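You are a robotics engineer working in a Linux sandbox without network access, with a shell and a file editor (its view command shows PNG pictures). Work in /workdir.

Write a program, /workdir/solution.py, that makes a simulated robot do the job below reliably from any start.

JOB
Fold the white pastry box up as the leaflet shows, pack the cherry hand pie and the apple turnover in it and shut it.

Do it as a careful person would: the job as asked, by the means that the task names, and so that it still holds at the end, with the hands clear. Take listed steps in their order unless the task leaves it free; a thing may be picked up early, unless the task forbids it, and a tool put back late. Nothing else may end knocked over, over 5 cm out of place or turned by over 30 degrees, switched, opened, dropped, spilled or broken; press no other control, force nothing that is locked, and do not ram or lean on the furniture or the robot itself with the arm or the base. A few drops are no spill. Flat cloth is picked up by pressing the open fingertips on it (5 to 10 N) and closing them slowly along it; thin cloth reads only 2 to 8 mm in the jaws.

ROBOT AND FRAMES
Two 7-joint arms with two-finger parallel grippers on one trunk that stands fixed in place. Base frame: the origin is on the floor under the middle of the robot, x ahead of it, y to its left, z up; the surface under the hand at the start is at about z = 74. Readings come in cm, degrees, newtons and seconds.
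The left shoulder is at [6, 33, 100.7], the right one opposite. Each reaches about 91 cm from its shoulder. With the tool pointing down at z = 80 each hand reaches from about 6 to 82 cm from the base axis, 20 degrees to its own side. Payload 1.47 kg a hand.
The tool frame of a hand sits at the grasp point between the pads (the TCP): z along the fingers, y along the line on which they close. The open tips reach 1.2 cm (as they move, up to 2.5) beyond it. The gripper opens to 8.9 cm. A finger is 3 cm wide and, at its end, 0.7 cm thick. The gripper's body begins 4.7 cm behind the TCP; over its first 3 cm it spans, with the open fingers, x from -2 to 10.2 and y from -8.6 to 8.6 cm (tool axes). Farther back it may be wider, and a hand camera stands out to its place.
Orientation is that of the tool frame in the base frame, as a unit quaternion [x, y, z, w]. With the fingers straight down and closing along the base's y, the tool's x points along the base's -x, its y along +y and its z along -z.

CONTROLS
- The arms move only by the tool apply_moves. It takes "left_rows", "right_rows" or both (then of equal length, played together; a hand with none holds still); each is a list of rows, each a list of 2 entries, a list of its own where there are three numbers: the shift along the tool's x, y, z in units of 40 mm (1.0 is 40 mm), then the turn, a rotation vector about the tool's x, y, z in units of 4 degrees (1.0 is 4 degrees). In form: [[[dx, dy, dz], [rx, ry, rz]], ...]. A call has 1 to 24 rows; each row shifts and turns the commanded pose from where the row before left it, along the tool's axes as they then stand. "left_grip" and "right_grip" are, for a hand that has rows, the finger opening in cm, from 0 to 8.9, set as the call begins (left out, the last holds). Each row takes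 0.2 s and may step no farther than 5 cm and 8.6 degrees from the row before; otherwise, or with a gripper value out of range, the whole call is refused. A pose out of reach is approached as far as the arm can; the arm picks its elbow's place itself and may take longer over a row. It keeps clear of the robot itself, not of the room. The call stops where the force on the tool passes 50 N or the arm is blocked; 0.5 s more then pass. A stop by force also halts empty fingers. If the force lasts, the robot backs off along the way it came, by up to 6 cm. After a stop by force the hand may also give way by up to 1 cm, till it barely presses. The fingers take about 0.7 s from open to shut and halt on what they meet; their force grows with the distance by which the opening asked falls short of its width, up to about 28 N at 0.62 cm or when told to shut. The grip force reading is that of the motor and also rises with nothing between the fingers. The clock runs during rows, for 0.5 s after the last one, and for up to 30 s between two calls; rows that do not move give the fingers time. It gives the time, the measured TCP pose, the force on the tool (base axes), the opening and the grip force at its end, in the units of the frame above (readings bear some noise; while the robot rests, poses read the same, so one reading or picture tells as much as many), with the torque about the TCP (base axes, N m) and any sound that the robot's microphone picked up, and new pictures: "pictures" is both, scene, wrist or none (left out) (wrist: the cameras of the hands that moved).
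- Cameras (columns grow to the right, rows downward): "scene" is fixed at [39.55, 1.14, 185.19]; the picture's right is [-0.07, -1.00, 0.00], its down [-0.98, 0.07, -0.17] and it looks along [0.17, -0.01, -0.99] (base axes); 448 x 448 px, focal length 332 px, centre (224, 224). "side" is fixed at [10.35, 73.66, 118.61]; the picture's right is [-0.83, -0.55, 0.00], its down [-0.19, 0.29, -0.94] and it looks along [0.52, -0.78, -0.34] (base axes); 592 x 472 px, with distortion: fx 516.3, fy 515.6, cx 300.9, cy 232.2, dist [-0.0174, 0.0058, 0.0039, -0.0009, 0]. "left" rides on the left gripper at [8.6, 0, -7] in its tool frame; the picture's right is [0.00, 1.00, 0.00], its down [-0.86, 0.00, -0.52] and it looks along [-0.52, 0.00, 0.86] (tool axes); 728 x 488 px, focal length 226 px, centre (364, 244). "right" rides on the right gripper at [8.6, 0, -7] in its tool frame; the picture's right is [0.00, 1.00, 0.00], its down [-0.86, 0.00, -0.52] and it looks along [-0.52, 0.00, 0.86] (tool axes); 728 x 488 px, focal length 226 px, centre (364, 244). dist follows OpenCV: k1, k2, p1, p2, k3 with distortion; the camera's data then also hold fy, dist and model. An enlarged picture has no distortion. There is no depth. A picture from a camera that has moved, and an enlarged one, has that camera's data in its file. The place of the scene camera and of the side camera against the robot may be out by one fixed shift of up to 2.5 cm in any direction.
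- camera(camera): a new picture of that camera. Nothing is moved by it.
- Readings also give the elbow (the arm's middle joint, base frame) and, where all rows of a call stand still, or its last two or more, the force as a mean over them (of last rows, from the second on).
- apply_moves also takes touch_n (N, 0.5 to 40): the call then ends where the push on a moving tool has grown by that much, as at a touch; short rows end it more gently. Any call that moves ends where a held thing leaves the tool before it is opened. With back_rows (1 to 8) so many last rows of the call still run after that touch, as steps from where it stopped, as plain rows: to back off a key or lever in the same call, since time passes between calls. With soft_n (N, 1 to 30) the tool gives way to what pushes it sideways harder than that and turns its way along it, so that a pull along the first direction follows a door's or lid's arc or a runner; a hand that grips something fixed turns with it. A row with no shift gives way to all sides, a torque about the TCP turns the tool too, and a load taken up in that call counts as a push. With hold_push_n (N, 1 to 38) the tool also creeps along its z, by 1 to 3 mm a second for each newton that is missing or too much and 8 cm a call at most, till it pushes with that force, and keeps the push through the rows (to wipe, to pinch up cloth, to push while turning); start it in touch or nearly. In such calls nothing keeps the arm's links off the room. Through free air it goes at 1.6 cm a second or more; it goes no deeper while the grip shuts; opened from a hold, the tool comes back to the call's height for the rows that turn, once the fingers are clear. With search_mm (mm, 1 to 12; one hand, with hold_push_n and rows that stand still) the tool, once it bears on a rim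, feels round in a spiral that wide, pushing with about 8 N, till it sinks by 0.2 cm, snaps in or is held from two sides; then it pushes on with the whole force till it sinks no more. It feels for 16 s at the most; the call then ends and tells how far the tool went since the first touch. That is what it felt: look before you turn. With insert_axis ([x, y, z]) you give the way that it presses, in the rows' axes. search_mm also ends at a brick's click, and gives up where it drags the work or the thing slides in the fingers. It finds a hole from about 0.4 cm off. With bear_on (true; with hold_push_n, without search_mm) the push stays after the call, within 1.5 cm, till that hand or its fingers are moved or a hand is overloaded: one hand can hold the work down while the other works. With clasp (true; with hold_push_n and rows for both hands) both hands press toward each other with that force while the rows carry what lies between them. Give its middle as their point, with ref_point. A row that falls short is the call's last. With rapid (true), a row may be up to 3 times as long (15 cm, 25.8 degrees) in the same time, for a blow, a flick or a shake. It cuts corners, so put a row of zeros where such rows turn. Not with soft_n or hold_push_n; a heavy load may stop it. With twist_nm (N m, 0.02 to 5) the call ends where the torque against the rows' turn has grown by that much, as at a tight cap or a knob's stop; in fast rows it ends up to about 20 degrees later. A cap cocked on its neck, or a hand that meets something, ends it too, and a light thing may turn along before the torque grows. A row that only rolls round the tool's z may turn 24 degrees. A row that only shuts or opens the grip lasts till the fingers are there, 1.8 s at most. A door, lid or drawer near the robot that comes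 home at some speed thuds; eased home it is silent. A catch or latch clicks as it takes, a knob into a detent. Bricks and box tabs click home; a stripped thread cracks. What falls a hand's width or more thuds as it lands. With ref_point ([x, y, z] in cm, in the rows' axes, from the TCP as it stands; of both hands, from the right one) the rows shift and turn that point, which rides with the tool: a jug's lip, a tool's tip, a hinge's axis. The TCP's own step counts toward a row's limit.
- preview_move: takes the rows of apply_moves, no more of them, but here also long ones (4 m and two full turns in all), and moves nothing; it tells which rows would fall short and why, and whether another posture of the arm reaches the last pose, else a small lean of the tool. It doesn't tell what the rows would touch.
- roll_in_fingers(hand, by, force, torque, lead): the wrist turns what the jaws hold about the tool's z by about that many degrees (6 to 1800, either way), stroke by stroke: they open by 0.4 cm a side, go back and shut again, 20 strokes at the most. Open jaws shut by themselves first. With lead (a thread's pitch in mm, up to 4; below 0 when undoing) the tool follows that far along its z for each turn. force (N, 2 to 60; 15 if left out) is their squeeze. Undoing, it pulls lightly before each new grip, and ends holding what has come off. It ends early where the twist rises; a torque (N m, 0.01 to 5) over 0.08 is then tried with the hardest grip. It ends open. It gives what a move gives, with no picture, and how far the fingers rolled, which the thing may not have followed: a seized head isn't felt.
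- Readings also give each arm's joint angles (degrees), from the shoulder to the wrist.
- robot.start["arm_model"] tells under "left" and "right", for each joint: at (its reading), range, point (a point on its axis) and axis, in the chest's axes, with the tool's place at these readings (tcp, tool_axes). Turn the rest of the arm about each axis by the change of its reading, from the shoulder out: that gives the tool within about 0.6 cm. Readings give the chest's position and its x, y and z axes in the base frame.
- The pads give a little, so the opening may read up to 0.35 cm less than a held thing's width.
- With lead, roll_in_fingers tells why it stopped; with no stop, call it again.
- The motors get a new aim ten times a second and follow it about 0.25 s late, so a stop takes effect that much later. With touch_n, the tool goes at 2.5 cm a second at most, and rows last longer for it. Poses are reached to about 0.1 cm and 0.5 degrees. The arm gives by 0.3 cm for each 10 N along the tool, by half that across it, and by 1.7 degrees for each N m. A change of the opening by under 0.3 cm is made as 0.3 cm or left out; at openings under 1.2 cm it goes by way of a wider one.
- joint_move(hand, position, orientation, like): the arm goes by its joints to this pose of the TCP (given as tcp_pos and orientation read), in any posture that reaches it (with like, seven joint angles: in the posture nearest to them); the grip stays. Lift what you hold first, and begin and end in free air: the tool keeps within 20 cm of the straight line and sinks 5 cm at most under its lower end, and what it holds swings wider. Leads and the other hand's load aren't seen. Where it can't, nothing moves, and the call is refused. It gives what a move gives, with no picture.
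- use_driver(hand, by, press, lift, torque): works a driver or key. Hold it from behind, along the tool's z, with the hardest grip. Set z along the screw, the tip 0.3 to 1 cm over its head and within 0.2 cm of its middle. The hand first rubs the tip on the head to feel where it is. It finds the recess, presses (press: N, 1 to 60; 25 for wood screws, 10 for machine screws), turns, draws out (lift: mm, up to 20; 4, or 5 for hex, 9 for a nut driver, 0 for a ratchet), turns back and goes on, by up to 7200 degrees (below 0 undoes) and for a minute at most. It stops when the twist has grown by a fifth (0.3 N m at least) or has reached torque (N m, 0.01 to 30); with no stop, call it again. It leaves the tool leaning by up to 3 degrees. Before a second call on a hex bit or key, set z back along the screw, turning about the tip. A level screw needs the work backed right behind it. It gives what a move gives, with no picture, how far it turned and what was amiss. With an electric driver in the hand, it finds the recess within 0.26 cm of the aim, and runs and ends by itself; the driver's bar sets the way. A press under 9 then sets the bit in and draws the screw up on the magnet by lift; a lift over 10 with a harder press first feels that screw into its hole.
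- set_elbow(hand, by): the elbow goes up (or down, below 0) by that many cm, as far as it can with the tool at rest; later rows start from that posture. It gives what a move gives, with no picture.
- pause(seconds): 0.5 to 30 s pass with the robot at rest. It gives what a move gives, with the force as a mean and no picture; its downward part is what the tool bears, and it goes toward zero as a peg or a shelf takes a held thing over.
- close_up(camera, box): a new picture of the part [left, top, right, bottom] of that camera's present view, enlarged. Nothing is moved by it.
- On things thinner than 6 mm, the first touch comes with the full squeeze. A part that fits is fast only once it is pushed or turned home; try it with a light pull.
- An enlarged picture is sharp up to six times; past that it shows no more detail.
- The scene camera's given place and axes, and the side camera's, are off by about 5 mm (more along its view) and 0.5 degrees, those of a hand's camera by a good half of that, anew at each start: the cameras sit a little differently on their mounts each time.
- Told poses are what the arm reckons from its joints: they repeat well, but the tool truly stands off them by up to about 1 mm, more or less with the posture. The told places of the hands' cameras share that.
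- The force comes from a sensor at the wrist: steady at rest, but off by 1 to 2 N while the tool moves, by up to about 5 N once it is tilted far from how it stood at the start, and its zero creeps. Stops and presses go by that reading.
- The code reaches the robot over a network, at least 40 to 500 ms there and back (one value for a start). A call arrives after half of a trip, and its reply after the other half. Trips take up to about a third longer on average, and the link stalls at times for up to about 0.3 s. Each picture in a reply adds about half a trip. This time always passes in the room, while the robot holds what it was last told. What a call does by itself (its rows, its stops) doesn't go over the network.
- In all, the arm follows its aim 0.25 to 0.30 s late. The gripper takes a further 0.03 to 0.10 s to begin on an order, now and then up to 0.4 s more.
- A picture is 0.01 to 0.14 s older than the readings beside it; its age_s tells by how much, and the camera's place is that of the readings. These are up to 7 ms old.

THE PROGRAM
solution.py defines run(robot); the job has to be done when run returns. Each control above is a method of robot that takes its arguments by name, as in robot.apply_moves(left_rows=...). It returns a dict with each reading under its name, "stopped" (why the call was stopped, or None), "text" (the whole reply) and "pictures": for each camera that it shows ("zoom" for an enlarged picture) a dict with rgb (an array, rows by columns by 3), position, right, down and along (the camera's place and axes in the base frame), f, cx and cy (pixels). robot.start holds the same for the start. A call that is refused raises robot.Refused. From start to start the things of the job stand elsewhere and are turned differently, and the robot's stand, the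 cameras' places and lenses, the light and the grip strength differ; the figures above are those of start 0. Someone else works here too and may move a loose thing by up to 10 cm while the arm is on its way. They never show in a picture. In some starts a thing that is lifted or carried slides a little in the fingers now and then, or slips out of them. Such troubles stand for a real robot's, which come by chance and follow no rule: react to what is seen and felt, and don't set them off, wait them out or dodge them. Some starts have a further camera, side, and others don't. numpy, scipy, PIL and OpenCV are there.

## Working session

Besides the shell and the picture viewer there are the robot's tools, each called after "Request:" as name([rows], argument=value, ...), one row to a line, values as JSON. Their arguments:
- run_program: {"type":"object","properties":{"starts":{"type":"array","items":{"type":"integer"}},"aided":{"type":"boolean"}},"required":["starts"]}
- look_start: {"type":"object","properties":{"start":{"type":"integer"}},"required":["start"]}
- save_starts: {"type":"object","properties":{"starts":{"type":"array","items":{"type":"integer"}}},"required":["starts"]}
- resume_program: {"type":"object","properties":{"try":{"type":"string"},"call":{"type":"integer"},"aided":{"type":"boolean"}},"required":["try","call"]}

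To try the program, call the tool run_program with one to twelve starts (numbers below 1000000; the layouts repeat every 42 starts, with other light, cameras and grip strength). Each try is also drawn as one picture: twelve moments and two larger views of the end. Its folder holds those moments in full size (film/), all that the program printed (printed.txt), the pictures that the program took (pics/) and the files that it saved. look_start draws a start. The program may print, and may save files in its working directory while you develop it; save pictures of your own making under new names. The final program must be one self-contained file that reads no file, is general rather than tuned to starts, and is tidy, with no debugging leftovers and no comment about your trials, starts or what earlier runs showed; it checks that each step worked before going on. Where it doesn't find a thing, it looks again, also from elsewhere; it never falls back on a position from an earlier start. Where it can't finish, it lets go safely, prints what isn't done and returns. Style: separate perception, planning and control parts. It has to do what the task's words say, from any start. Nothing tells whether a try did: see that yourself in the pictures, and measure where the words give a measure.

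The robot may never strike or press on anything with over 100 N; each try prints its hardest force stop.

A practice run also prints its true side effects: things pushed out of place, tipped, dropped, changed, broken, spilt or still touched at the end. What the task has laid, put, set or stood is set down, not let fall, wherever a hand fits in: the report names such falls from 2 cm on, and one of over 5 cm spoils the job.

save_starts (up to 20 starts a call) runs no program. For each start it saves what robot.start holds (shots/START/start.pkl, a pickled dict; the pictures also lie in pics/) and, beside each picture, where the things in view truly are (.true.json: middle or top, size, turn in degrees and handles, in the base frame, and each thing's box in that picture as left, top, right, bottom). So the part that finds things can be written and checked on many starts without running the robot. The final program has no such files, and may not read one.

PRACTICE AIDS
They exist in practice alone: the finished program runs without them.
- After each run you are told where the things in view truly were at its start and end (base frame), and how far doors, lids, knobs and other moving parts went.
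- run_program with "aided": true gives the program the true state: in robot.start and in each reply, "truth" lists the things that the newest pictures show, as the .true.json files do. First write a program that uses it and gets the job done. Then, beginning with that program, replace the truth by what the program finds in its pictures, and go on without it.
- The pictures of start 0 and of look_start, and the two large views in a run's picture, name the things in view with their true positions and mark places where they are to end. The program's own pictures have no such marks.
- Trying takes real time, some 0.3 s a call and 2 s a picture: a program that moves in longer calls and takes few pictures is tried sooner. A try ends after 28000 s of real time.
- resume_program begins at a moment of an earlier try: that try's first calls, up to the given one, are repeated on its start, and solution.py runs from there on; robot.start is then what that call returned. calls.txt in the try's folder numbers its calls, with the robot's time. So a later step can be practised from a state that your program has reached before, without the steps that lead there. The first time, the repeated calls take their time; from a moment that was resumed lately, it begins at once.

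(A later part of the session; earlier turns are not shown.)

Request:
run_program(starts=[20,23,24,27,28,29,1,22], aided=true)

```text
start 20: the program ran to its end; ended at 888 s after 413 calls; force stops 0; side effects: none; picture: runs/071_start20/film.png
truly, at the start (base frame, cm): white pastry box middle [61.8, 1.5, 74.1], turned -7.0 degrees; cherry hand pie middle [75.2, 40.8, 75.0], turned 126.0 degrees; white pastry box inside top [61.8, 1.6, 74.2], turned -7.0 degrees; apple turnover middle [69.5, -33.2, 75.0], turned 148.0 degrees
truly, at the end (base frame, cm): white pastry box middle [48.3, -1.8, 74.1], turned 0.0 degrees; cherry hand pie middle [52.0, -2.5, 75.2], turned 90.0 degrees; white pastry box inside top [48.3, -1.7, 74.2], turned 0.0 degrees; apple turnover middle [44.9, -2.0, 75.2], turned 88.0 degrees; white pastry box wall top middle [48.3, -10.5, 79.5], turned to 83.5 degrees (shut 90.0, open 0.0); white pastry box back wall middle [48.3, 7.3, 76.8], turned to 87.8 degrees (shut 90.0, open 0.0); white pastry box front wall middle [48.3, -10.8, 76.8], turned to 89.5 degrees (shut 90.0, open 0.0); white pastry box inner wall middle [48.3, -10.2, 76.9], turned to 95.7 degrees (shut 90.0, open 0.0); white pastry box lid flap middle [48.3, -9.9, 76.9], turned to 86.7 degrees (shut 90.0, open 0.0); white pastry box left back ear middle [42.1, 7.0, 76.8], turned to 89.5 degrees (shut 90.0, open 0.0); white pastry box left front ear middle [42.1, -10.5, 76.8], turned to 89.6 degrees (shut 90.0, open 0.0); white pastry box right back ear middle [54.6, 7.0, 76.8], turned to 89.6 degrees (shut 90.0, open 0.0); white pastry box right front ear middle [54.5, -10.5, 76.8], turned to 89.6 degrees (shut 90.0, open 0.0); white pastry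 box lid middle [48.3, -1.2, 79.3], turned to 93.2 degrees (shut 90.0, open 0.0); white pastry box left lid wing middle [39.7, -1.6, 77.2], turned to 93.6 degrees (shut 90.0, open 0.0); white pastry box left side middle [39.2, -1.8, 76.8], turned to 89.7 degrees (shut 90.0, open 0.0)
truly, parts that move: white pastry box left lid wing turns from 90 (shut) to 0 (open) degrees: 0 at the start, 0 to 170.2 on the way, 93.6 at the end; white pastry box left back ear turns from 90 (shut) to 0 (open) degrees: 0 at the start, -81.9 to 163.7 on the way, 89.5 at the end; white pastry box inner wall turns from 90 (shut) to 0 (open) degrees: -0 at the start, -0.9 to 134 on the way, 95.7 at the end; white pastry box lid turns from 90 (shut) to 0 (open) degrees: 0 at the start, -2.1 to 93.2 on the way, 93.2 at the end; white pastry box left front ear turns from 90 (shut) to 0 (open) degrees: -0 at the start, -77.9 to 146.5 on the way, 89.6 at the end; white pastry box lid flap turns from 90 (shut) to 0 (open) degrees: 0 at the start, 0 to 110 on the way, 86.7 at the end; white pastry box wall top turns from 90 (shut) to 0 (open) degrees: -0 at the start, -0.5 to 88.1 on the way, 83.5 at the end; white pastry box back wall turns from 90 (shut) to 0 (open) degrees: -0 at the start, -0.6 to 90.5 on the way, 87.8 at the end
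@27   !! 27 left hand out of reach, : row 1
@28   !! 28 right hand out of reach, : row 1
@36   !! 36 right hand out of reach, : row 1
@209   !! 209 right hand out of reach, : row 1
@245   !! 245 right hand out of reach, : row 1
@413 DONE

start 23: the program ran to its end; ended at 903 s after 430 calls; force stops 0; side effects: none; picture: runs/071_start23/film.png
truly, at the start (base frame, cm): white pastry box middle [58.0, 1.9, 74.1], turned 160.0 degrees; cherry hand pie middle [77.1, 39.7, 75.0], turned 169.0 degrees; white pastry box inside top [58.0, 1.8, 74.2], turned 160.0 degrees; apple turnover middle [80.9, -23.5, 75.0], turned 87.0 degrees
truly, at the end (base frame, cm): white pastry box middle [52.3, -2.0, 74.1], turned 176.0 degrees; cherry hand pie middle [49.0, -0.9, 75.2], turned -93.0 degrees; white pastry box inside top [52.3, -2.2, 74.2], turned 176.0 degrees; apple turnover middle [56.0, -1.4, 75.2], turned 86.0 degrees; white pastry box wall top middle [52.9, 6.7, 79.5], turned to 85.8 degrees (shut 90.0, open 0.0); white pastry box back wall middle [51.7, -11.1, 76.8], turned to 88.0 degrees (shut 90.0, open 0.0); white pastry box front wall middle [52.9, 6.9, 76.8], turned to 89.5 degrees (shut 90.0, open 0.0); white pastry box inner wall middle [52.9, 6.4, 76.9], turned to 93.4 degrees (shut 90.0, open 0.0); white pastry box right back ear middle [45.5, -10.3, 76.8], turned to 89.8 degrees (shut 90.0, open 0.0); white pastry box lid flap middle [52.8, 6.1, 76.8], turned to 86.6 degrees (shut 90.0, open 0.0); white pastry box right front ear middle [46.7, 7.1, 76.8], turned to 89.6 degrees (shut 90.0, open 0.0); white pastry box left back ear middle [57.9, -11.2, 76.8], turned to 89.8 degrees (shut 90.0, open 0.0); white pastry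 box left front ear middle [59.1, 6.3, 76.8], turned to 89.6 degrees (shut 90.0, open 0.0); white pastry box lid middle [52.3, -2.6, 79.3], turned to 93.3 degrees (shut 90.0, open 0.0); white pastry box right lid wing middle [43.7, -1.7, 77.1], turned to 94.1 degrees (shut 90.0, open 0.0); white pastry box right side middle [43.2, -1.4, 76.8], turned to 89.4 degrees (shut 90.0, open 0.0)
truly, parts that move: white pastry box lid flap turns from 90 (shut) to 0 (open) degrees: 0 at the start, 0 to 109.9 on the way, 86.6 at the end; white pastry box lid turns from 90 (shut) to 0 (open) degrees: 0 at the start, -2 to 93.3 on the way, 93.3 at the end; white pastry box right lid wing turns from 90 (shut) to 0 (open) degrees: 0 at the start, 0 to 170.9 on the way, 94.1 at the end; white pastry box right front ear turns from 90 (shut) to 0 (open) degrees: -0 at the start, -77.8 to 144.5 on the way, 89.6 at the end; white pastry box left lid wing turns from 90 (shut) to 0 (open) degrees: 0 at the start, 0 to 170.9 on the way, 94.2 at the end; white pastry box back wall turns from 90 (shut) to 0 (open) degrees: -0 at the start, -0 to 90.5 on the way, 88 at the end; white pastry box inner wall turns from 90 (shut) to 0 (open) degrees: -0 at the start, -0 to 128.7 on the way, 93.4 at the end; white pastry box wall top turns from 90 (shut) to 0 (open) degrees: -0 at the start, -0.1 to 88.6 on the way, 85.8 at the end
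@430 DONE

start 24: the program ran to its end; ended at 901 s after 416 calls; force stops 0; side effects: none; picture: runs/071_start24/film.png
truly, at the start (base frame, cm): white pastry box middle [47.5, 4.6, 74.1], turned 148.0 degrees; cherry hand pie middle [61.2, 52.6, 75.0], turned 39.0 degrees; white pastry box inside top [47.5, 4.5, 74.2], turned 148.0 degrees; apple turnover middle [62.5, -36.5, 75.0], turned 148.0 degrees; white pastry box left lid wing middle [44.2, -21.0, 74.1], turned to 0.0 degrees (shut 90.0, open 0.0); white pastry box left back ear middle [51.3, -11.5, 74.1], turned to 0.0 degrees (shut 90.0, open 0.0); white pastry box lid middle [35.2, -14.8, 74.1], turned to 0.0 degrees (shut 90.0, open 0.0); white pastry box back wall middle [41.3, -5.3, 74.1], turned to -0.0 degrees (shut 90.0, open 0.0); white pastry box lid flap middle [29.4, -24.0, 74.1], turned to 0.0 degrees (shut 90.0, open 0.0); white pastry box left side middle [57.5, -1.8, 74.1], turned to -0.0 degrees (shut 90.0, open 0.0); white pastry box right lid wing middle [25.8, -9.3, 74.1], turned to 0.0 degrees (shut 90.0, open 0.0); white pastry box right back ear middle [31.4, 1.1, 74.1], turned to 0.0 degrees (shut 90.0, open 0.0); white pastry box right side middle [37.6, 10.9, 74.1], turned to 0.0 degrees (shut 90.0, open 0.0); white pastry box left front ear middle [63.7, 8.1, 74.1], turned to -0.0 degrees (shut 90.0, open 0.0); white pastry box front wall middle [53.8, 14.4, 74.1], turned to -0.0 degrees (shut 90.0, open 0.0); white pastry box wall top middle [55.4, 16.9, 74.1], turned to -0.0 degrees (shut 90.0, open 0.0)
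truly, at the end (base frame, cm): white pastry box middle [39.1, 10.4, 74.1], turned -179.0 degrees; cherry hand pie middle [35.6, 11.0, 75.2], turned 91.0 degrees; white pastry box inside top [39.1, 10.2, 74.2], turned -179.0 degrees; apple turnover middle [42.7, 10.7, 75.2], turned -90.0 degrees; white pastry box wall top middle [38.9, 19.1, 79.5], turned to 86.2 degrees (shut 90.0, open 0.0); white pastry box back wall middle [39.2, 1.3, 76.8], turned to 87.8 degrees (shut 90.0, open 0.0); white pastry box front wall middle [38.9, 19.3, 76.8], turned to 89.5 degrees (shut 90.0, open 0.0); white pastry box inner wall middle [38.9, 18.8, 76.9], turned to 93.0 degrees (shut 90.0, open 0.0); white pastry box lid flap middle [38.9, 18.5, 77.0], turned to 87.1 degrees (shut 90.0, open 0.0); white pastry box right back ear middle [33.1, 1.5, 76.7], turned to 89.6 degrees (shut 90.0, open 0.0); white pastry box right front ear middle [32.8, 19.0, 76.7], turned to 89.6 degrees (shut 90.0, open 0.0); white pastry box left back ear middle [45.5, 1.7, 76.8], turned to 89.6 degrees (shut 90.0, open 0.0); white pastry box left front ear middle [45.1, 19.2, 76.8], turned to 89.6 degrees (shut 90.0, open 0.0); white pastry box lid middle [39.1, 9.8, 79.4], turned to 92.8 degrees (shut 90.0, open 0.0); white pastry box right lid wing middle [30.5, 10.0, 77.2], turned to 93.9 degrees (shut 90.0, open 0.0); white pastry box right side middle [30.0, 10.2, 76.8], turned to 91.2 degrees (shut 90.0, open 0.0)
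truly, parts that move: white pastry box left lid wing turns from 90 (shut) to 0 (open) degrees: 0 at the start, 0 to 169.4 on the way, 94.5 at the end; white pastry box left back ear turns from 90 (shut) to 0 (open) degrees: 0 at the start, -75.5 to 166 on the way, 89.6 at the end; white pastry box lid turns from 90 (shut) to 0 (open) degrees: 0 at the start, -2 to 92.8 on the way, 92.8 at the end; white pastry box back wall turns from 90 (shut) to 0 (open) degrees: -0 at the start, -0 to 90.5 on the way, 87.8 at the end; white pastry box lid flap turns from 90 (shut) to 0 (open) degrees: 0 at the start, 0 to 110.1 on the way, 87.1 at the end; white pastry box left side turns from 90 (shut) to 0 (open) degrees: -0 at the start, -0 to 162.5 on the way, 89.3 at the end; white pastry box right lid wing turns from 90 (shut) to 0 (open) degrees: 0 at the start, 0 to 170.1 on the way, 93.9 at the end; white pastry box right back ear turns from 90 (shut) to 0 (open) degrees: 0 at the start, -82 to 163.4 on the way, 89.6 at the end
@246   !! 246 left hand out of reach, : row 1
@336   !! 336 right hand out of reach, : row 1
@383   !! 383 right hand out of reach, : row 1
@416 DONE

start 27: the program ran to its end; ended at 1224 s after 559 calls; force stops 0; side effects: none; picture: runs/071_start27/film.png
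truly, at the start (base frame, cm): white pastry box middle [51.7, 2.4, 74.1], turned -6.0 degrees; cherry hand pie middle [69.3, 54.6, 75.0], turned -72.0 degrees; white pastry box inside top [51.7, 2.5, 74.2], turned -6.0 degrees; apple turnover middle [60.2, -40.2, 75.0], turned -79.0 degrees; white pastry box inner wall middle [49.8, -15.0, 74.1], turned to -0.0 degrees (shut 90.0, open 0.0); white pastry box wall top middle [50.1, -12.2, 74.1], turned to -0.0 degrees (shut 90.0, open 0.0); white pastry box front wall middle [50.4, -9.2, 74.1], turned to -0.0 degrees (shut 90.0, open 0.0); white pastry box left back ear middle [41.3, 15.2, 74.1], turned to 0.0 degrees (shut 90.0, open 0.0); white pastry box left lid wing middle [43.4, 26.8, 74.1], turned to 0.0 degrees (shut 90.0, open 0.0); white pastry box left front ear middle [38.7, -7.9, 74.1], turned to -0.0 degrees (shut 90.0, open 0.0); white pastry box right front ear middle [62.1, -10.5, 74.1], turned to -0.0 degrees (shut 90.0, open 0.0); white pastry box lid middle [54.2, 25.2, 74.1], turned to 0.0 degrees (shut 90.0, open 0.0); white pastry box back wall middle [53.0, 14.0, 74.1], turned to -0.0 degrees (shut 90.0, open 0.0); white pastry box left side middle [39.9, 3.7, 74.1], turned to 0.0 degrees (shut 90.0, open 0.0); white pastry box lid flap middle [55.4, 36.0, 74.1], turned to 0.0 degrees (shut 90.0, open 0.0); white pastry box right side middle [63.4, 1.1, 74.1], turned to 0.0 degrees (shut 90.0, open 0.0)
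truly, at the end (base frame, cm): white pastry box middle [44.1, -6.1, 74.1], turned 0.0 degrees; cherry hand pie middle [69.3, 54.6, 75.0], turned -72.0 degrees; white pastry box inside top [44.1, -6.0, 74.2], turned 0.0 degrees; apple turnover middle [60.2, -40.2, 75.0], turned -79.0 degrees; white pastry box lid flap middle [44.2, 7.3, 96.5], turned to 57.6 degrees (shut 90.0, open 0.0); white pastry box lid middle [44.2, 7.9, 86.5], turned to 36.3 degrees (shut 90.0, open 0.0); white pastry box left lid wing middle [35.6, 5.8, 87.2], turned to 94.3 degrees (shut 90.0, open 0.0); white pastry box right lid wing middle [52.8, 5.7, 87.2], turned to 94.8 degrees (shut 90.0, open 0.0); white pastry box wall top middle [44.1, -14.9, 79.5], turned to 87.2 degrees (shut 90.0, open 0.0); white pastry box back wall middle [44.2, 4.7, 76.0], turned to 45.5 degrees (shut 90.0, open 0.0); white pastry box front wall middle [44.1, -15.1, 76.8], turned to 89.5 degrees (shut 90.0, open 0.0); white pastry box left back ear middle [37.9, 2.6, 76.8], turned to 90.5 degrees (shut 90.0, open 0.0); white pastry box inner wall middle [44.1, -14.6, 76.9], turned to 92.0 degrees (shut 90.0, open 0.0); white pastry box left front ear middle [37.9, -14.8, 76.8], turned to 89.6 degrees (shut 90.0, open 0.0); white pastry box right back ear middle [50.4, 2.5, 76.8], turned to 90.2 degrees (shut 90.0, open 0.0); white pastry box right front ear middle [50.3, -14.9, 76.8], turned to 89.6 degrees (shut 90.0, open 0.0)
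truly, parts that move: white pastry box inner wall turns from 90 (shut) to 0 (open) degrees: -0 at the start, -0.1 to 136.7 on the way, 92 at the end; white pastry box wall top turns from 90 (shut) to 0 (open) degrees: -0 at the start, -0.1 to 90.1 on the way, 87.2 at the end; white pastry box front wall turns from 90 (shut) to 0 (open) degrees: -0 at the start, -0 to 90.5 on the way, 89.5 at the end; white pastry box left back ear turns from 90 (shut) to 0 (open) degrees: 0 at the start, -80.8 to 167.1 on the way, 90.5 at the end; white pastry box left lid wing turns from 90 (shut) to 0 (open) degrees: 0 at the start, 0 to 170.5 on the way, 94.3 at the end; white pastry box left front ear turns from 90 (shut) to 0 (open) degrees: -0 at the start, -77 to 148.3 on the way, 89.6 at the end; white pastry box right front ear turns from 90 (shut) to 0 (open) degrees: -0 at the start, -74 to 144.4 on the way, 89.6 at the end; white pastry box lid turns from 90 (shut) to 0 (open) degrees: 0 at the start, -2.3 to 70.5 on the way, 36.3 at the end
@28   !! 28 left hand out of reach, : row 1
@29   !! 29 right hand out of reach, : row 1
@37   !! 37 left hand out of reach, : row 1
@38   !! 38 right hand out of reach, : row 1
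@46   !! 46 left hand out of reach, : row 1
@173   !! 173 right hand out of reach, : row 1
@245   !! 245 right hand out of reach, : row 1
@389 Trying again, as the cherry hand pie cannot be taken up.
@442 Trying again, as the cherry hand pie cannot be taken up.
@495 Trying again, as the cherry hand pie cannot be taken up.
@548 Trying again, as the cherry hand pie cannot be taken up.
@559 STOPPED the cherry hand pie is not in the box

start 28: the program ran to its end; ended at 1030 s after 470 calls; force stops 0; side effects: pie cherry broken; picture: runs/071_start28/film.png
truly, at the start (base frame, cm): white pastry box middle [51.3, -0.3, 74.1], turned 0.0 degrees; cherry hand pie middle [71.6, 33.6, 75.0], turned -9.0 degrees; white pastry box inside top [51.3, -0.2, 74.2], turned 0.0 degrees; apple turnover middle [63.1, -32.4, 75.0], turned 146.0 degrees; white pastry box right lid wing middle [62.4, 23.0, 74.1], turned to 0.0 degrees (shut 90.0, open 0.0); white pastry box lid flap middle [51.6, 33.5, 74.1], turned to 0.0 degrees (shut 90.0, open 0.0); white pastry box lid middle [51.5, 22.7, 74.1], turned to 0.0 degrees (shut 90.0, open 0.0); white pastry box right back ear middle [63.2, 11.2, 74.1], turned to 0.0 degrees (shut 90.0, open 0.0); white pastry box back wall middle [51.4, 11.4, 74.1], turned to -0.0 degrees (shut 90.0, open 0.0); white pastry box left lid wing middle [40.6, 23.1, 74.1], turned to 0.0 degrees (shut 90.0, open 0.0); white pastry box left front ear middle [39.4, -11.9, 74.1], turned to -0.0 degrees (shut 90.0, open 0.0); white pastry box inner wall middle [51.2, -17.8, 74.1], turned to -0.0 degrees (shut 90.0, open 0.0); white pastry box wall top middle [51.2, -14.9, 74.1], turned to -0.0 degrees (shut 90.0, open 0.0);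 white pastry box left back ear middle [39.6, 11.4, 74.1], turned to 0.0 degrees (shut 90.0, open 0.0); white pastry box front wall middle [51.2, -12.0, 74.1], turned to -0.0 degrees (shut 90.0, open 0.0); leaflet middle [80.8, 4.4, 87.3], turned -87.0 degrees
truly, at the end (base frame, cm): white pastry box middle [39.0, -10.1, 74.1], turned -1.0 degrees; cherry hand pie middle [42.6, -10.7, 75.2], turned -92.0 degrees; white pastry box inside top [39.0, -9.9, 74.2], turned -1.0 degrees; apple turnover middle [35.5, -10.5, 75.2], turned 88.0 degrees; white pastry box wall top middle [38.8, -18.8, 79.5], turned to 84.4 degrees (shut 90.0, open 0.0); white pastry box back wall middle [39.2, -1.0, 76.8], turned to 87.8 degrees (shut 90.0, open 0.0); white pastry box front wall middle [38.8, -19.0, 76.8], turned to 89.5 degrees (shut 90.0, open 0.0); white pastry box inner wall middle [38.8, -18.5, 76.9], turned to 94.8 degrees (shut 90.0, open 0.0); white pastry box left back ear middle [33.0, -1.2, 76.7], turned to 89.6 degrees (shut 90.0, open 0.0); white pastry box lid flap middle [38.8, -18.2, 76.9], turned to 86.8 degrees (shut 90.0, open 0.0); white pastry box left front ear middle [32.7, -18.7, 76.7], turned to 89.6 degrees (shut 90.0, open 0.0); white pastry box right back ear middle [45.4, -1.5, 76.8], turned to 89.5 degrees (shut 90.0, open 0.0); white pastry box right front ear middle [45.0, -19.0, 76.8], turned to 89.6 degrees (shut 90.0, open 0.0); white pastry box lid middle [39.0, -9.5, 79.4], turned to 93.1 degrees (shut 90.0, open 0.0); white pastry box left lid wing middle [30.4, -9.7, 77.2], turned to 94.4 degrees (shut 90.0, open 0.0); white pastry box left side middle [30.0, -9.9, 76.8], turned to 91.3 degrees (shut 90.0, open 0.0)
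truly, parts that move: white pastry box right lid wing turns from 90 (shut) to 0 (open) degrees: 0 at the start, 0 to 170 on the way, 93.9 at the end; white pastry box lid flap turns from 90 (shut) to 0 (open) degrees: 0 at the start, 0 to 109.8 on the way, 86.8 at the end; white pastry box lid turns from 90 (shut) to 0 (open) degrees: 0 at the start, -2.1 to 93.1 on the way, 93.1 at the end; white pastry box right back ear turns from 90 (shut) to 0 (open) degrees: 0 at the start, -76.7 to 167.4 on the way, 89.5 at the end; white pastry box back wall turns from 90 (shut) to 0 (open) degrees: -0 at the start, -0.3 to 90.5 on the way, 87.8 at the end; white pastry box left lid wing turns from 90 (shut) to 0 (open) degrees: 0 at the start, 0 to 171.2 on the way, 94.4 at the end; white pastry box left front ear turns from 90 (shut) to 0 (open) degrees: -0 at the start, -80.4 to 145.8 on the way, 89.6 at the end; white pastry box inner wall turns from 90 (shut) to 0 (open) degrees: -0 at the start, -0.8 to 138.7 on the way, 94.8 at the end
@27   !! 27 right hand out of reach, : row 1
@42   !! 42 right hand out of reach, : row 1
@171   !! 171 right hand out of reach, : row 1
@340   !! 340 left hand out of reach, : row 1
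@388 The apple turnover was not carried all the way, as it slipped out of the fingers.
@411 The apple turnover was not carried all the way, as it slipped out of the fingers.
@470 DONE

start 29: the program ran to its end; ended at 975 s after 435 calls; force stops 0; side effects: none; picture: runs/071_start29/film.png
truly, at the start (base frame, cm): white pastry box middle [49.4, 2.3, 74.1], turned 6.0 degrees; cherry hand pie middle [55.8, 51.1, 75.0], turned -66.0 degrees; white pastry box inside top [49.4, 2.4, 74.2], turned 6.0 degrees; apple turnover middle [36.1, -27.0, 75.0], turned -151.0 degrees; white pastry box front wall middle [50.7, -9.3, 74.1], turned to -0.0 degrees (shut 90.0, open 0.0); white pastry box wall top middle [51.0, -12.3, 74.1], turned to -0.0 degrees (shut 90.0, open 0.0); white pastry box left front ear middle [39.0, -10.6, 74.1], turned to -0.0 degrees (shut 90.0, open 0.0); white pastry box inner wall middle [51.3, -15.1, 74.1], turned to -0.0 degrees (shut 90.0, open 0.0); white pastry box left side middle [37.7, 0.9, 74.1], turned to 0.0 degrees (shut 90.0, open 0.0); white pastry box right front ear middle [62.4, -8.0, 74.1], turned to -0.0 degrees (shut 90.0, open 0.0); white pastry box right side middle [61.1, 3.6, 74.1], turned to 0.0 degrees (shut 90.0, open 0.0); white pastry box left lid wing middle [36.0, 24.3, 74.1], turned to 0.0 degrees (shut 90.0, open 0.0); white pastry box lid middle [46.9, 25.1, 74.1], turned to 0.0 degrees (shut 90.0, open 0.0); white pastry box left back ear middle [36.4, 12.5, 74.1], turned to 0.0 degrees (shut 90.0, open 0.0); white pastry box back wall middle [48.1, 13.9, 74.1], turned to -0.0 degrees (shut 90.0, open 0.0); white pastry box lid flap middle [45.6, 35.9, 74.1], turned to 0.0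 degrees (shut 90.0, open 0.0)
truly, at the end (base frame, cm): white pastry box middle [39.1, -10.1, 74.1], turned 0.0 degrees; cherry hand pie middle [42.6, -10.8, 75.2], turned -90.0 degrees; white pastry box inside top [39.1, -10.0, 74.2], turned 0.0 degrees; apple turnover middle [35.4, -11.0, 75.2], turned -91.0 degrees; white pastry box wall top middle [39.1, -18.9, 79.5], turned to 83.5 degrees (shut 90.0, open 0.0); white pastry box back wall middle [39.1, -1.1, 76.8], turned to 87.8 degrees (shut 90.0, open 0.0); white pastry box front wall middle [39.1, -19.1, 76.8], turned to 89.5 degrees (shut 90.0, open 0.0); white pastry box inner wall middle [39.1, -18.6, 76.9], turned to 95.7 degrees (shut 90.0, open 0.0); white pastry box lid flap middle [39.1, -18.3, 77.0], turned to 87.0 degrees (shut 90.0, open 0.0); white pastry box left back ear middle [32.9, -1.4, 76.7], turned to 89.7 degrees (shut 90.0, open 0.0); white pastry box left front ear middle [33.0, -18.9, 76.7], turned to 89.6 degrees (shut 90.0, open 0.0); white pastry box right back ear middle [45.3, -1.4, 76.8], turned to 89.5 degrees (shut 90.0, open 0.0); white pastry box right front ear middle [45.3, -18.9, 76.8], turned to 89.6 degrees (shut 90.0, open 0.0); white pastry box lid middle [39.1, -9.6, 79.4], turned to 92.9 degrees (shut 90.0, open 0.0); white pastry box left lid wing middle [30.5, -10.0, 77.2], turned to 93.7 degrees (shut 90.0, open 0.0); white pastry box left side middle [30.0, -10.1, 76.8], turned to 91.3 degrees (shut 90.0, open 0.0)
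truly, parts that move: white pastry box front wall turns from 90 (shut) to 0 (open) degrees: -0 at the start, -0 to 90.6 on the way, 89.5 at the end; white pastry box wall top turns from 90 (shut) to 0 (open) degrees: -0 at the start, -0.1 to 88.1 on the way, 83.5 at the end; white pastry box left front ear turns from 90 (shut) to 0 (open) degrees: -0 at the start, -79.6 to 149 on the way, 89.6 at the end; white pastry box inner wall turns from 90 (shut) to 0 (open) degrees: -0 at the start, -0.4 to 139.1 on the way, 95.7 at the end; white pastry box left side turns from 90 (shut) to 0 (open) degrees: 0 at the start, 0 to 164.9 on the way, 91.3 at the end; white pastry box right front ear turns from 90 (shut) to 0 (open) degrees: -0 at the start, -74.6 to 144.2 on the way, 89.6 at the end; white pastry box right side turns from 90 (shut) to 0 (open) degrees: 0 at the start, 0 to 163.2 on the way, 89.6 at the end; white pastry box left lid wing turns from 90 (shut) to 0 (open) degrees: 0 at the start, 0 to 170.1 on the way, 93.7 at the end
@267   !! 267 right hand out of reach, : row 1
@357   !! 357 left hand out of reach, : row 1
@435 DONE

start 1: the program ran to its end; ended at 935 s after 426 calls; force stops 0; side effects: none; picture: runs/071_start1/film.png
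truly, at the start (base frame, cm): white pastry box middle [65.2, -17.5, 74.1], turned 24.0 degrees; cherry hand pie middle [74.0, 20.2, 75.0], turned 173.0 degrees; white pastry box inside top [65.2, -17.4, 74.2], turned 24.0 degrees; apple turnover middle [85.3, -36.7, 75.0], turned -117.0 degrees; white pastry box left front ear middle [59.3, -33.0, 74.1], turned to -0.0 degrees (shut 90.0, open 0.0); white pastry box left side middle [54.5, -22.4, 74.1], turned to 0.0 degrees (shut 90.0, open 0.0); white pastry box left back ear middle [49.7, -11.8, 74.1], turned to 0.0 degrees (shut 90.0, open 0.0); white pastry box front wall middle [70.0, -28.2, 74.1], turned to -0.0 degrees (shut 90.0, open 0.0); white pastry box wall top middle [71.3, -30.9, 74.1], turned to -0.0 degrees (shut 90.0, open 0.0); white pastry box inner wall middle [72.5, -33.5, 74.1], turned to -0.0 degrees (shut 90.0, open 0.0); white pastry box back wall middle [60.4, -6.9, 74.1], turned to -0.0 degrees (shut 90.0, open 0.0); white pastry box left lid wing middle [45.6, -0.8, 74.1], turned to 0.0 degrees (shut 90.0, open 0.0)
truly, at the end (base frame, cm): white pastry box middle [52.1, 2.1, 74.1], turned 4.0 degrees; cherry hand pie middle [55.7, 1.5, 75.2], turned 94.0 degrees; white pastry box inside top [52.1, 2.2, 74.2], turned 4.0 degrees; apple turnover middle [48.6, 0.8, 75.2], turned -85.0 degrees; white pastry box wall top middle [52.7, -6.7, 79.5], turned to 83.8 degrees (shut 90.0, open 0.0); white pastry box back wall middle [51.4, 11.1, 76.8], turned to 87.9 degrees (shut 90.0, open 0.0); white pastry box front wall middle [52.7, -6.9, 76.8], turned to 89.5 degrees (shut 90.0, open 0.0); white pastry box inner wall middle [52.7, -6.4, 76.9], turned to 95.4 degrees (shut 90.0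, open 0.0); white pastry box left back ear middle [45.2, 10.3, 76.8], turned to 89.6 degrees (shut 90.0, open 0.0); white pastry box lid flap middle [52.7, -6.0, 76.9], turned to 86.9 degrees (shut 90.0, open 0.0); white pastry box left front ear middle [46.5, -7.1, 76.8], turned to 89.6 degrees (shut 90.0, open 0.0); white pastry box right back ear middle [57.7, 11.2, 76.8], turned to 89.6 degrees (shut 90.0, open 0.0); white pastry box right front ear middle [58.9, -6.2, 76.8], turned to 89.6 degrees (shut 90.0, open 0.0); white pastry box lid middle [52.0, 2.6, 79.4], turned to 93.1 degrees (shut 90.0, open 0.0); white pastry box left lid wing middle [43.5, 1.6, 77.2], turned to 94.6 degrees (shut 90.0, open 0.0); white pastry box left side middle [43.0, 1.4, 76.8], turned to 89.4 degrees (shut 90.0, open 0.0)
truly, parts that move: white pastry box left front ear turns from 90 (shut) to 0 (open) degrees: -0 at the start, -76.3 to 145 on the way, 89.6 at the end; white pastry box left side turns from 90 (shut) to 0 (open) degrees: 0 at the start, 0 to 163.8 on the way, 89.4 at the end; white pastry box left back ear turns from 90 (shut) to 0 (open) degrees: 0 at the start, -80 to 165.1 on the way, 89.6 at the end; white pastry box front wall turns from 90 (shut) to 0 (open) degrees: -0 at the start, -0 to 90.6 on the way, 89.5 at the end; white pastry box wall top turns from 90 (shut) to 0 (open) degrees: -0 at the start, -0.5 to 88.1 on the way, 83.8 at the end; white pastry box inner wall turns from 90 (shut) to 0 (open) degrees: -0 at the start, -0.9 to 130.3 on the way, 95.4 at the end; white pastry box back wall turns from 90 (shut) to 0 (open) degrees: -0 at the start, -0 to 90.5 on the way, 87.9 at the end; white pastry box left lid wing turns from 90 (shut)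 to 0 (open) degrees: 0 at the start, 0 to 171.7 on the way, 94.6 at the end
@28   !! 28 right hand out of reach, : row 1
@168   !! 168 right hand out of reach, : row 1
@176   !! 176 right hand out of reach, : row 1
@187   !! 187 right hand out of reach, : row 1
@214   !! 214 right hand out of reach, : row 1
@275   !! 275 left hand out of reach, : row 1
@285   !! 285 left hand out of reach, : row 1
@426 DONE

start 22: the program ran to its end; ended at 1095 s after 445 calls; force stops 0; side effects: none; picture: runs/071_start22/film.png
truly, at the start (base frame, cm): white pastry box middle [53.7, 0.4, 74.1], turned 35.0 degrees; cherry hand pie middle [65.3, 25.3, 75.0], turned -70.0 degrees; white pastry box inside top [53.6, 0.5, 74.2], turned 35.0 degrees; apple turnover middle [78.8, -39.7, 75.0], turned 118.0 degrees; white pastry box lid middle [40.3, 19.1, 74.1], turned to -0.0 degrees (shut 90.0, open 0.0); white pastry box right lid wing middle [49.0, 25.8, 74.1], turned to 0.0 degrees (shut 90.0, open 0.0); white pastry box back wall middle [46.9, 9.9, 74.1], turned to -0.0 degrees (shut 90.0, open 0.0); white pastry box lid flap middle [34.0, 28.0, 74.1], turned to 0.0 degrees (shut 90.0, open 0.0); white pastry box left lid wing middle [31.2, 13.1, 74.1], turned to 0.0 degrees (shut 90.0, open 0.0); white pastry box right back ear middle [56.5, 16.7, 74.1], turned to 0.0 degrees (shut 90.0, open 0.0); white pastry box left back ear middle [37.3, 3.0, 74.1], turned to 0.0 degrees (shut 90.0, open 0.0); white pastry box right side middle [63.3, 7.3, 74.1], turned to -0.0 degrees (shut 90.0, open 0.0); white pastry box left side middle [44.0, -6.4, 74.1], turned to 0.0 degrees (shut 90.0, open 0.0); white pastry box front wall middle [60.4, -9.1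, 74.1], turned to -0.0 degrees (shut 90.0, open 0.0)
truly, at the end (base frame, cm): white pastry box middle [48.4, -1.7, 74.1], turned 1.0 degrees; cherry hand pie middle [51.9, -2.1, 75.2], turned -89.0 degrees; white pastry box inside top [48.4, -1.6, 74.2], turned 1.0 degrees; apple turnover middle [44.8, -2.3, 75.2], turned 91.0 degrees; white pastry box wall top middle [48.6, -10.4, 79.5], turned to 85.2 degrees (shut 90.0, open 0.0); white pastry box back wall middle [48.3, 7.4, 76.8], turned to 87.8 degrees (shut 90.0, open 0.0); white pastry box front wall middle [48.6, -10.7, 76.8], turned to 89.5 degrees (shut 90.0, open 0.0); white pastry box inner wall middle [48.6, -10.1, 76.9], turned to 94.0 degrees (shut 90.0, open 0.0); white pastry box left back ear middle [42.1, 7.0, 76.8], turned to 89.5 degrees (shut 90.0, open 0.0); white pastry box lid flap middle [48.6, -9.8, 76.9], turned to 86.8 degrees (shut 90.0, open 0.0); white pastry box left front ear middle [42.4, -10.5, 76.8], turned to 89.6 degrees (shut 90.0, open 0.0); white pastry box right back ear middle [54.5, 7.1, 76.7], turned to 89.6 degrees (shut 90.0, open 0.0); white pastry box right front ear middle [54.7, -10.3, 76.7], turned to 89.6 degrees (shut 90.0, open 0.0); white pastry box lid middle [48.4, -1.1, 79.3], turned to 93.1 degrees (shut 90.0, open 0.0); white pastry box left lid wing middle [39.9, -1.6, 77.2], turned to 95.0 degrees (shut 90.0, open 0.0); white pastry box left side middle [39.3, -1.8, 76.8], turned to 90.0 degrees (shut 90.0, open 0.0)
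truly, parts that move: white pastry box lid turns from 90 (shut) to 0 (open) degrees: -0 at the start, -2.2 to 93.1 on the way, 93.1 at the end; white pastry box right lid wing turns from 90 (shut) to 0 (open) degrees: 0 at the start, 0 to 171.7 on the way, 96.1 at the end; white pastry box back wall turns from 90 (shut) to 0 (open) degrees: -0 at the start, -0 to 90.5 on the way, 87.8 at the end; white pastry box lid flap turns from 90 (shut) to 0 (open) degrees: 0 at the start, 0 to 109.8 on the way, 86.8 at the end; white pastry box left lid wing turns from 90 (shut) to 0 (open) degrees: 0 at the start, 0 to 171.5 on the way, 95 at the end; white pastry box right back ear turns from 90 (shut) to 0 (open) degrees: 0 at the start, -76.2 to 163.7 on the way, 89.6 at the end; white pastry box left back ear turns from 90 (shut) to 0 (open) degrees: 0 at the start, -79.9 to 166.7 on the way, 89.5 at the end; white pastry box right side turns from 90 (shut) to 0 (open) degrees: -0 at the start, -0 to 162.7 on the way, 91.1 at the end
@236   !! 236 right hand out of reach, : row 1
@445 DONE
```

```bash
cd /workdir; awk '/== 9/{f=1} f' runs/071_start27/log.txt | head -70 | cut -c1-220; grep standing runs/071_start27/log.txt | head
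```

```text
== 9 packing the cherry hand pie @343
   344 R tip [ 2.  43.9 36. ] f [-0.4 -0.3 -0.3] gap 0.00/16.1 n=9 q [ 43 -54 -35 138 -41  60  24] F tip [  2.6 -32.   36. ] f [-1.2 -0.9  0. ] gap 0.00/16.2 n=9 q [  9 -44 -14 141 -10  48   0] 
[347] standing 1186 x 70..93 y -65..47
[348] joint_move left [ 43 -54 -35 138 -41  60  24] -> [-17  27  -2  63   1  89  94] dt 3.7 
   349 R tip [24.3 60.6  9.8] f [ 0.  -0.1 -0.4] gap 7.21/0.1 n=6 q [-17  45  -3  69   2  66  94] 
[350] pastries
   351 R tip [ 2.1 33.1 36. ] f [ 0.  -0.7 -0.6] gap 0.00/16.3 n=22 q [  3 -42   6 140  -2  48  10] F tip [  2.5 -20.9  36. ] f [-1.3 -1.  -0.1] gap 0.00/16.7 n=22 q [ 10 -42   1 141  -8  48  15] 
[354] pastries c [68.9 54.5] -66 err 0.4 +6 a [ 59.8 -40. ] -76 err 0.5 +2
[355] joint_move left [  3 -42   6 140  -2  48  10] -> [-18  27  -2  63   1  89  95] dt 6.0 
   356 R tip [24.2 61.  10. ] f [ 0.1 -0.1  0. ] gap 7.21/0.1 n=6 q [-17  45  -3  69   2  67  94] 
[357] pastries
   358 R tip [ 2.  33.  35.9] f [ 0.  -0.5 -0.5] gap 0.00/16.2 n=22 q [  4 -42   6 141  -2  47  10] F tip [  2.5 -21.   36. ] f [-1.1 -0.8  0. ] gap 0.00/15.8 n=22 q [ 10 -42   1 141  -8  48  15] 
[361] pastries c [68.9 54.5] -66 err 0.4 +6 a [ 59.8 -40. ] -76 err 0.5 +2
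[362] joint_move left [  4 -42   6 141  -2  47  10] -> [-17  27  -3  63   2  90  94] dt 5.9 
   363 R tip [24.3 60.8 10. ] f [ 0.  0. -1.] gap 7.16/0.1 n=6 q [-16  45  -4  69   3  66  93] 
[364] pastries
   365 R tip [ 2.2 32.9 36. ] f [ 0.  -0.4 -0.4] gap 0.00/16.4 n=22 q [  3 -41   6 140  -2  47  10] F tip [  2.5 -20.9  36. ] f [-1.3 -1.  -0.2] gap 0.00/16.6 n=22 q [ 10 -42   1 141  -8  48  15] 
[368] pastries c [68.9 54.5] -66 err 0.4 +6 a [ 59.8 -40. ] -76 err 0.5 +2
[369] joint_move left [  3 -41   6 140  -2  47  10] -> [-17  28  -2  63   1  90  95] dt 6.0 
   370 R tip [24.4 60.7 10. ] f [-0.1 -0.3 -0.7] gap 7.21/0.1 n=6 q [-17  45  -3  69   2  66  93] 
[371] pastries
   372 R tip [ 2.1 32.9 35.9] f [-0.1 -0.3 -0.5] gap 0.00/14.4 n=22 q [  4 -42   6 141  -2  47  10] F tip [  2.5 -21.   36. ] f [-1.3 -0.8  0.3] gap 0.00/16.6 n=22 q [ 10 -41   2 140  -8  48  15] 
[375] pastries c [69.3 54.2] -76 err 0.4 -4 a [ 59.8 -40. ] -76 err 0.5 +2
[376] joint_move left [  4 -42   6 141  -2  47  10] -> [-14  27  -7  64   3  89  83] dt 5.9 
   377 R tip [24.6 60.4  9.9] f [ 0.  -0.1 -0.3] gap 7.16/0.0 n=6 q [-16  46  -4  68   3  67  84] 
[378] pastries
   379 R tip [ 2. 33. 36.] f [ 0.  -0.5 -0.5] gap 0.00/12.4 n=20 q [  5 -42   5 141  -3  47  11] F tip [  2.5 -20.9  35.9] f [-1.4 -0.9  0. ] gap 0.00/16.2 n=20 q [ 10 -42   1 141  -8  48  15] 
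[382] pastries c [68.9 54.5] -66 err 0.4 +6 a [ 59.8 -40. ] -76 err 0.5 +2
[383] joint_move left [  5 -42   5 141  -3  47  11] -> [-17  27  -3  64   1  89  94] dt 5.8 
   384 R tip [24.2 60.8  9.9] f [-0.3  0.1 -1.3] gap 7.24/0.0 n=6 q [-17  45  -3  68   3  67  94] 
[385] pastries
   386 R tip [ 1.8 33.1 35.8] f [-0.2 -0.4 -0.8] gap 0.00/16.8 n=22 q [  4 -43   6 142  -2  47  10] F tip [  2.5 -21.   36. ] f [-1.4 -0.8  0.1] gap 0.00/16.4 n=22 q [ 10 -42   1 141  -8  48  14] 
[389] pastries c [68.9 54.5] -66 err 0.4 +6 a [ 59.8 -40. ] -76 err 0.5 +2
Trying again, as the cherry hand pie cannot be taken up.
   390 F tip [  2.5 -21.   36. ] f [-1.5 -0.8 -0.1] gap 2.99/0.0 n=3 q [ 10 -42   1 141  -8  48  14] 
   391 F tip [  2.5 -21.   36. ] f [-1.4 -0.9  0.2] gap 2.99/0.2 n=1 q [ 10 -42   1 141  -8  48  14] 
   392 R tip [ 1.9 33.1 35.9] f [-0.2 -0.5 -0.7] gap 2.99/0.0 n=3 q [  4 -43   6 142  -2  47  10] 
   393 R tip [ 1.9 33.1 35.9] f [-0.3 -0.5 -0.6] gap 2.99/0.0 n=1 q [  4 -43   6 142  -2  47  10] 
   394 R tip [-1.7 20.  30.6] f [-0.1 -0.5 -0.1] gap 0.00/16.0 n=8 q [  8 -14  17 114   4  80  23] F tip [ -1.6 -21.   30.6] f [-0.6 -1.1  0.1] gap 0.00/16.3 n=8 q [ 12 -22  -2 121  -1  80  11] 
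[396] 896s lr (44.1,-6.0,90) NBE=90 | q 0.97 err -0.05 +0.10 -0.4  cpu 4.7
   397 R tip [ 2.1 44.  35.9] f [-0.1 -0.5 -0.7] gap 0.00/16.7 n=8 q [  0 -42  -8 141  -2  47  -6] F tip [  2.5 -32.   36. ] f [-1.7 -0.9 -0.1] gap 0.00/16.3 n=8 q [  6 -43 -12 141  -8  48  -1] 
[400] standing 1176 x 70..93 y -65..47
[401] joint_move left [  0 -42  -8 141  -2  47  -6] -> [-17  28  -3  63   1  90  94] dt 3.9 
   402 R tip [24.5 60.8 10.2] f [ 0.1 -0.2  0.4] gap 7.21/0.2 n=6 q [-16  45  -4  69   3  66  94] 
[403] pastries
   404 R tip [ 2.  32.9 35.9] f [-0.3 -0.5 -0.4] gap 0.00/16.2 n=22 q [  4 -42   6 141  -2  47  10] F tip [  2.5 -20.9  36. ] f [-1.4 -1.   0.1] gap 0.00/15.7 n=22 q [ 10 -42   2 141  -7  48  14] 
[407] pastries c [68.9 54.2] -76 err 0.6 -4 a [ 59.8 -40. ] -76 err 0.5 +2
[408] joint_move left [  4 -42   6 141  -2  47  10] -> [-14  27  -7  63   3  89  83] dt 5.7 
   409 R tip [24.3 60.3 10. ] f [ 0.   0.  -0.4] gap 7.21/0.0 n=6 q [-16  45  -4  69   3  66  83] 
[410] pastries
   411 R tip [ 2.1 33.1 35.9] f [ 0.  -0.3 -0.4] gap 0.00/14.6 n=20 q [  4 -42   6 141  -2  47  10] F tip [  2.4 -20.9  36. ] f [-1.4 -0.9  0.1] gap 0.00/16.3 n=20 q [ 10 -42   2 141  -7  48  14] 
[414] pastries c [68.9 54.5] -66 err 0.4 +6 a [ 59.8 -40. ] -76 err 0.5 +2
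[415] joint_move left [  4 -42   6 141  -2  47  10] -> [-17  27  -2  63   1  90  94] dt 6.1 
   416 R tip [24.5 60.7  9.9] f [ 0.2  0.1 -0.5] gap 7.21/0.2 n=6 q [-17  45  -3  69   2  66  94] 
[417] pastries
   418 R tip [ 2.1 33.1 36. ] f [-0.1 -0.6 -0.8] gap 0.00/16.5 n=22 q [  3 -42   6 140  -2  48  10] F tip [  2.5 -21.   36. ] f [-1.5 -1.  -0.1] gap 0.00/16.5 n=22 q [ 10 -42   2 141  -7  48  14] 
[421] pastries c [69.3 54.2] -76 err 0.4 -4 a [ 59.8 -40. ] -76 err 0.5 +2
[422] joint_move left [  3 -42   6 140  -2  48  10] -> [-14  28  -7  63   3  90  83] dt 5.7 
   423 R tip [24.7 60.4  9.8] f [-0.2  0.2 -0.8] gap 7.21/0.1 n=6 q [-16  46  -4  68   3  67  84] 
[424] pastries
   425 R tip [ 1.9 33.2 36.1] f [-0.2 -0.9 -0.8] gap 0.00/16.6 n=20 q [  4 -42   5 141  -2  48  10] F tip [  2.5 -21.   36. ] f [-1.5 -1.3 -0.1] gap 0.00/16.0 n=20 q [  9 -42   2 141  -7  48  14] 
[428] pastries c [68.9 54.2] -76 err 0.6 -4 a [ 59.8 -40. ] -76 err 0.5 +2
[429] joint_move left [  4 -42   5 141  -2  48  10] -> [-14  27  -7  64   4  89  83] dt 5.9 
   430 R tip [24.4 60.5 10.2] f [ 0.2 -0.6  0.2] gap 7.21/0.0 n=6 q [-16  45  -4  69   3  67  84] 
[431] pastries
   432 R tip [ 1.7 33.1 35.8] f [ 0.  -0.6 -0.4] gap 0.00/16.7 n=20 q [  4 -43   5 141  -2  47  10] F tip [  2.5 -21.   36. ] f [-1.5 -0.8  0. ] gap 0.00/16.2 n=20 q [  9 -42   2 141  -7  48  14] 
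[435] pastries c [69.3 54.2] -76 err 0.4 -4 a [ 59.8 -40. ] -76 err 0.5 +2
[436] joint_move left [  4 -43   5 141  -2  47  10] -> [-14  27  -7  63   4  89  83] dt 5.8 
   437 R tip [24.6 60.5 10. ] f [-0.3 -0.2 -0.6] gap 7.16/0.1 n=6 q [-16  45  -5  68   3  67  83] 
[438] pastries
[25] standing 1211 x 68..93 y -65..50
[243] standing 1208 x 70..93 y -65..50
== 8 standing the lid up @311
[315] standing 1188 x 70..93 y -65..50
[347] standing 1186 x 70..93 y -65..47
[400] standing 1176 x 70..93 y -65..47
[453] standing 1193 x 70..93 y -65..47
[506] standing 1178 x 70..93 y -65..47
```

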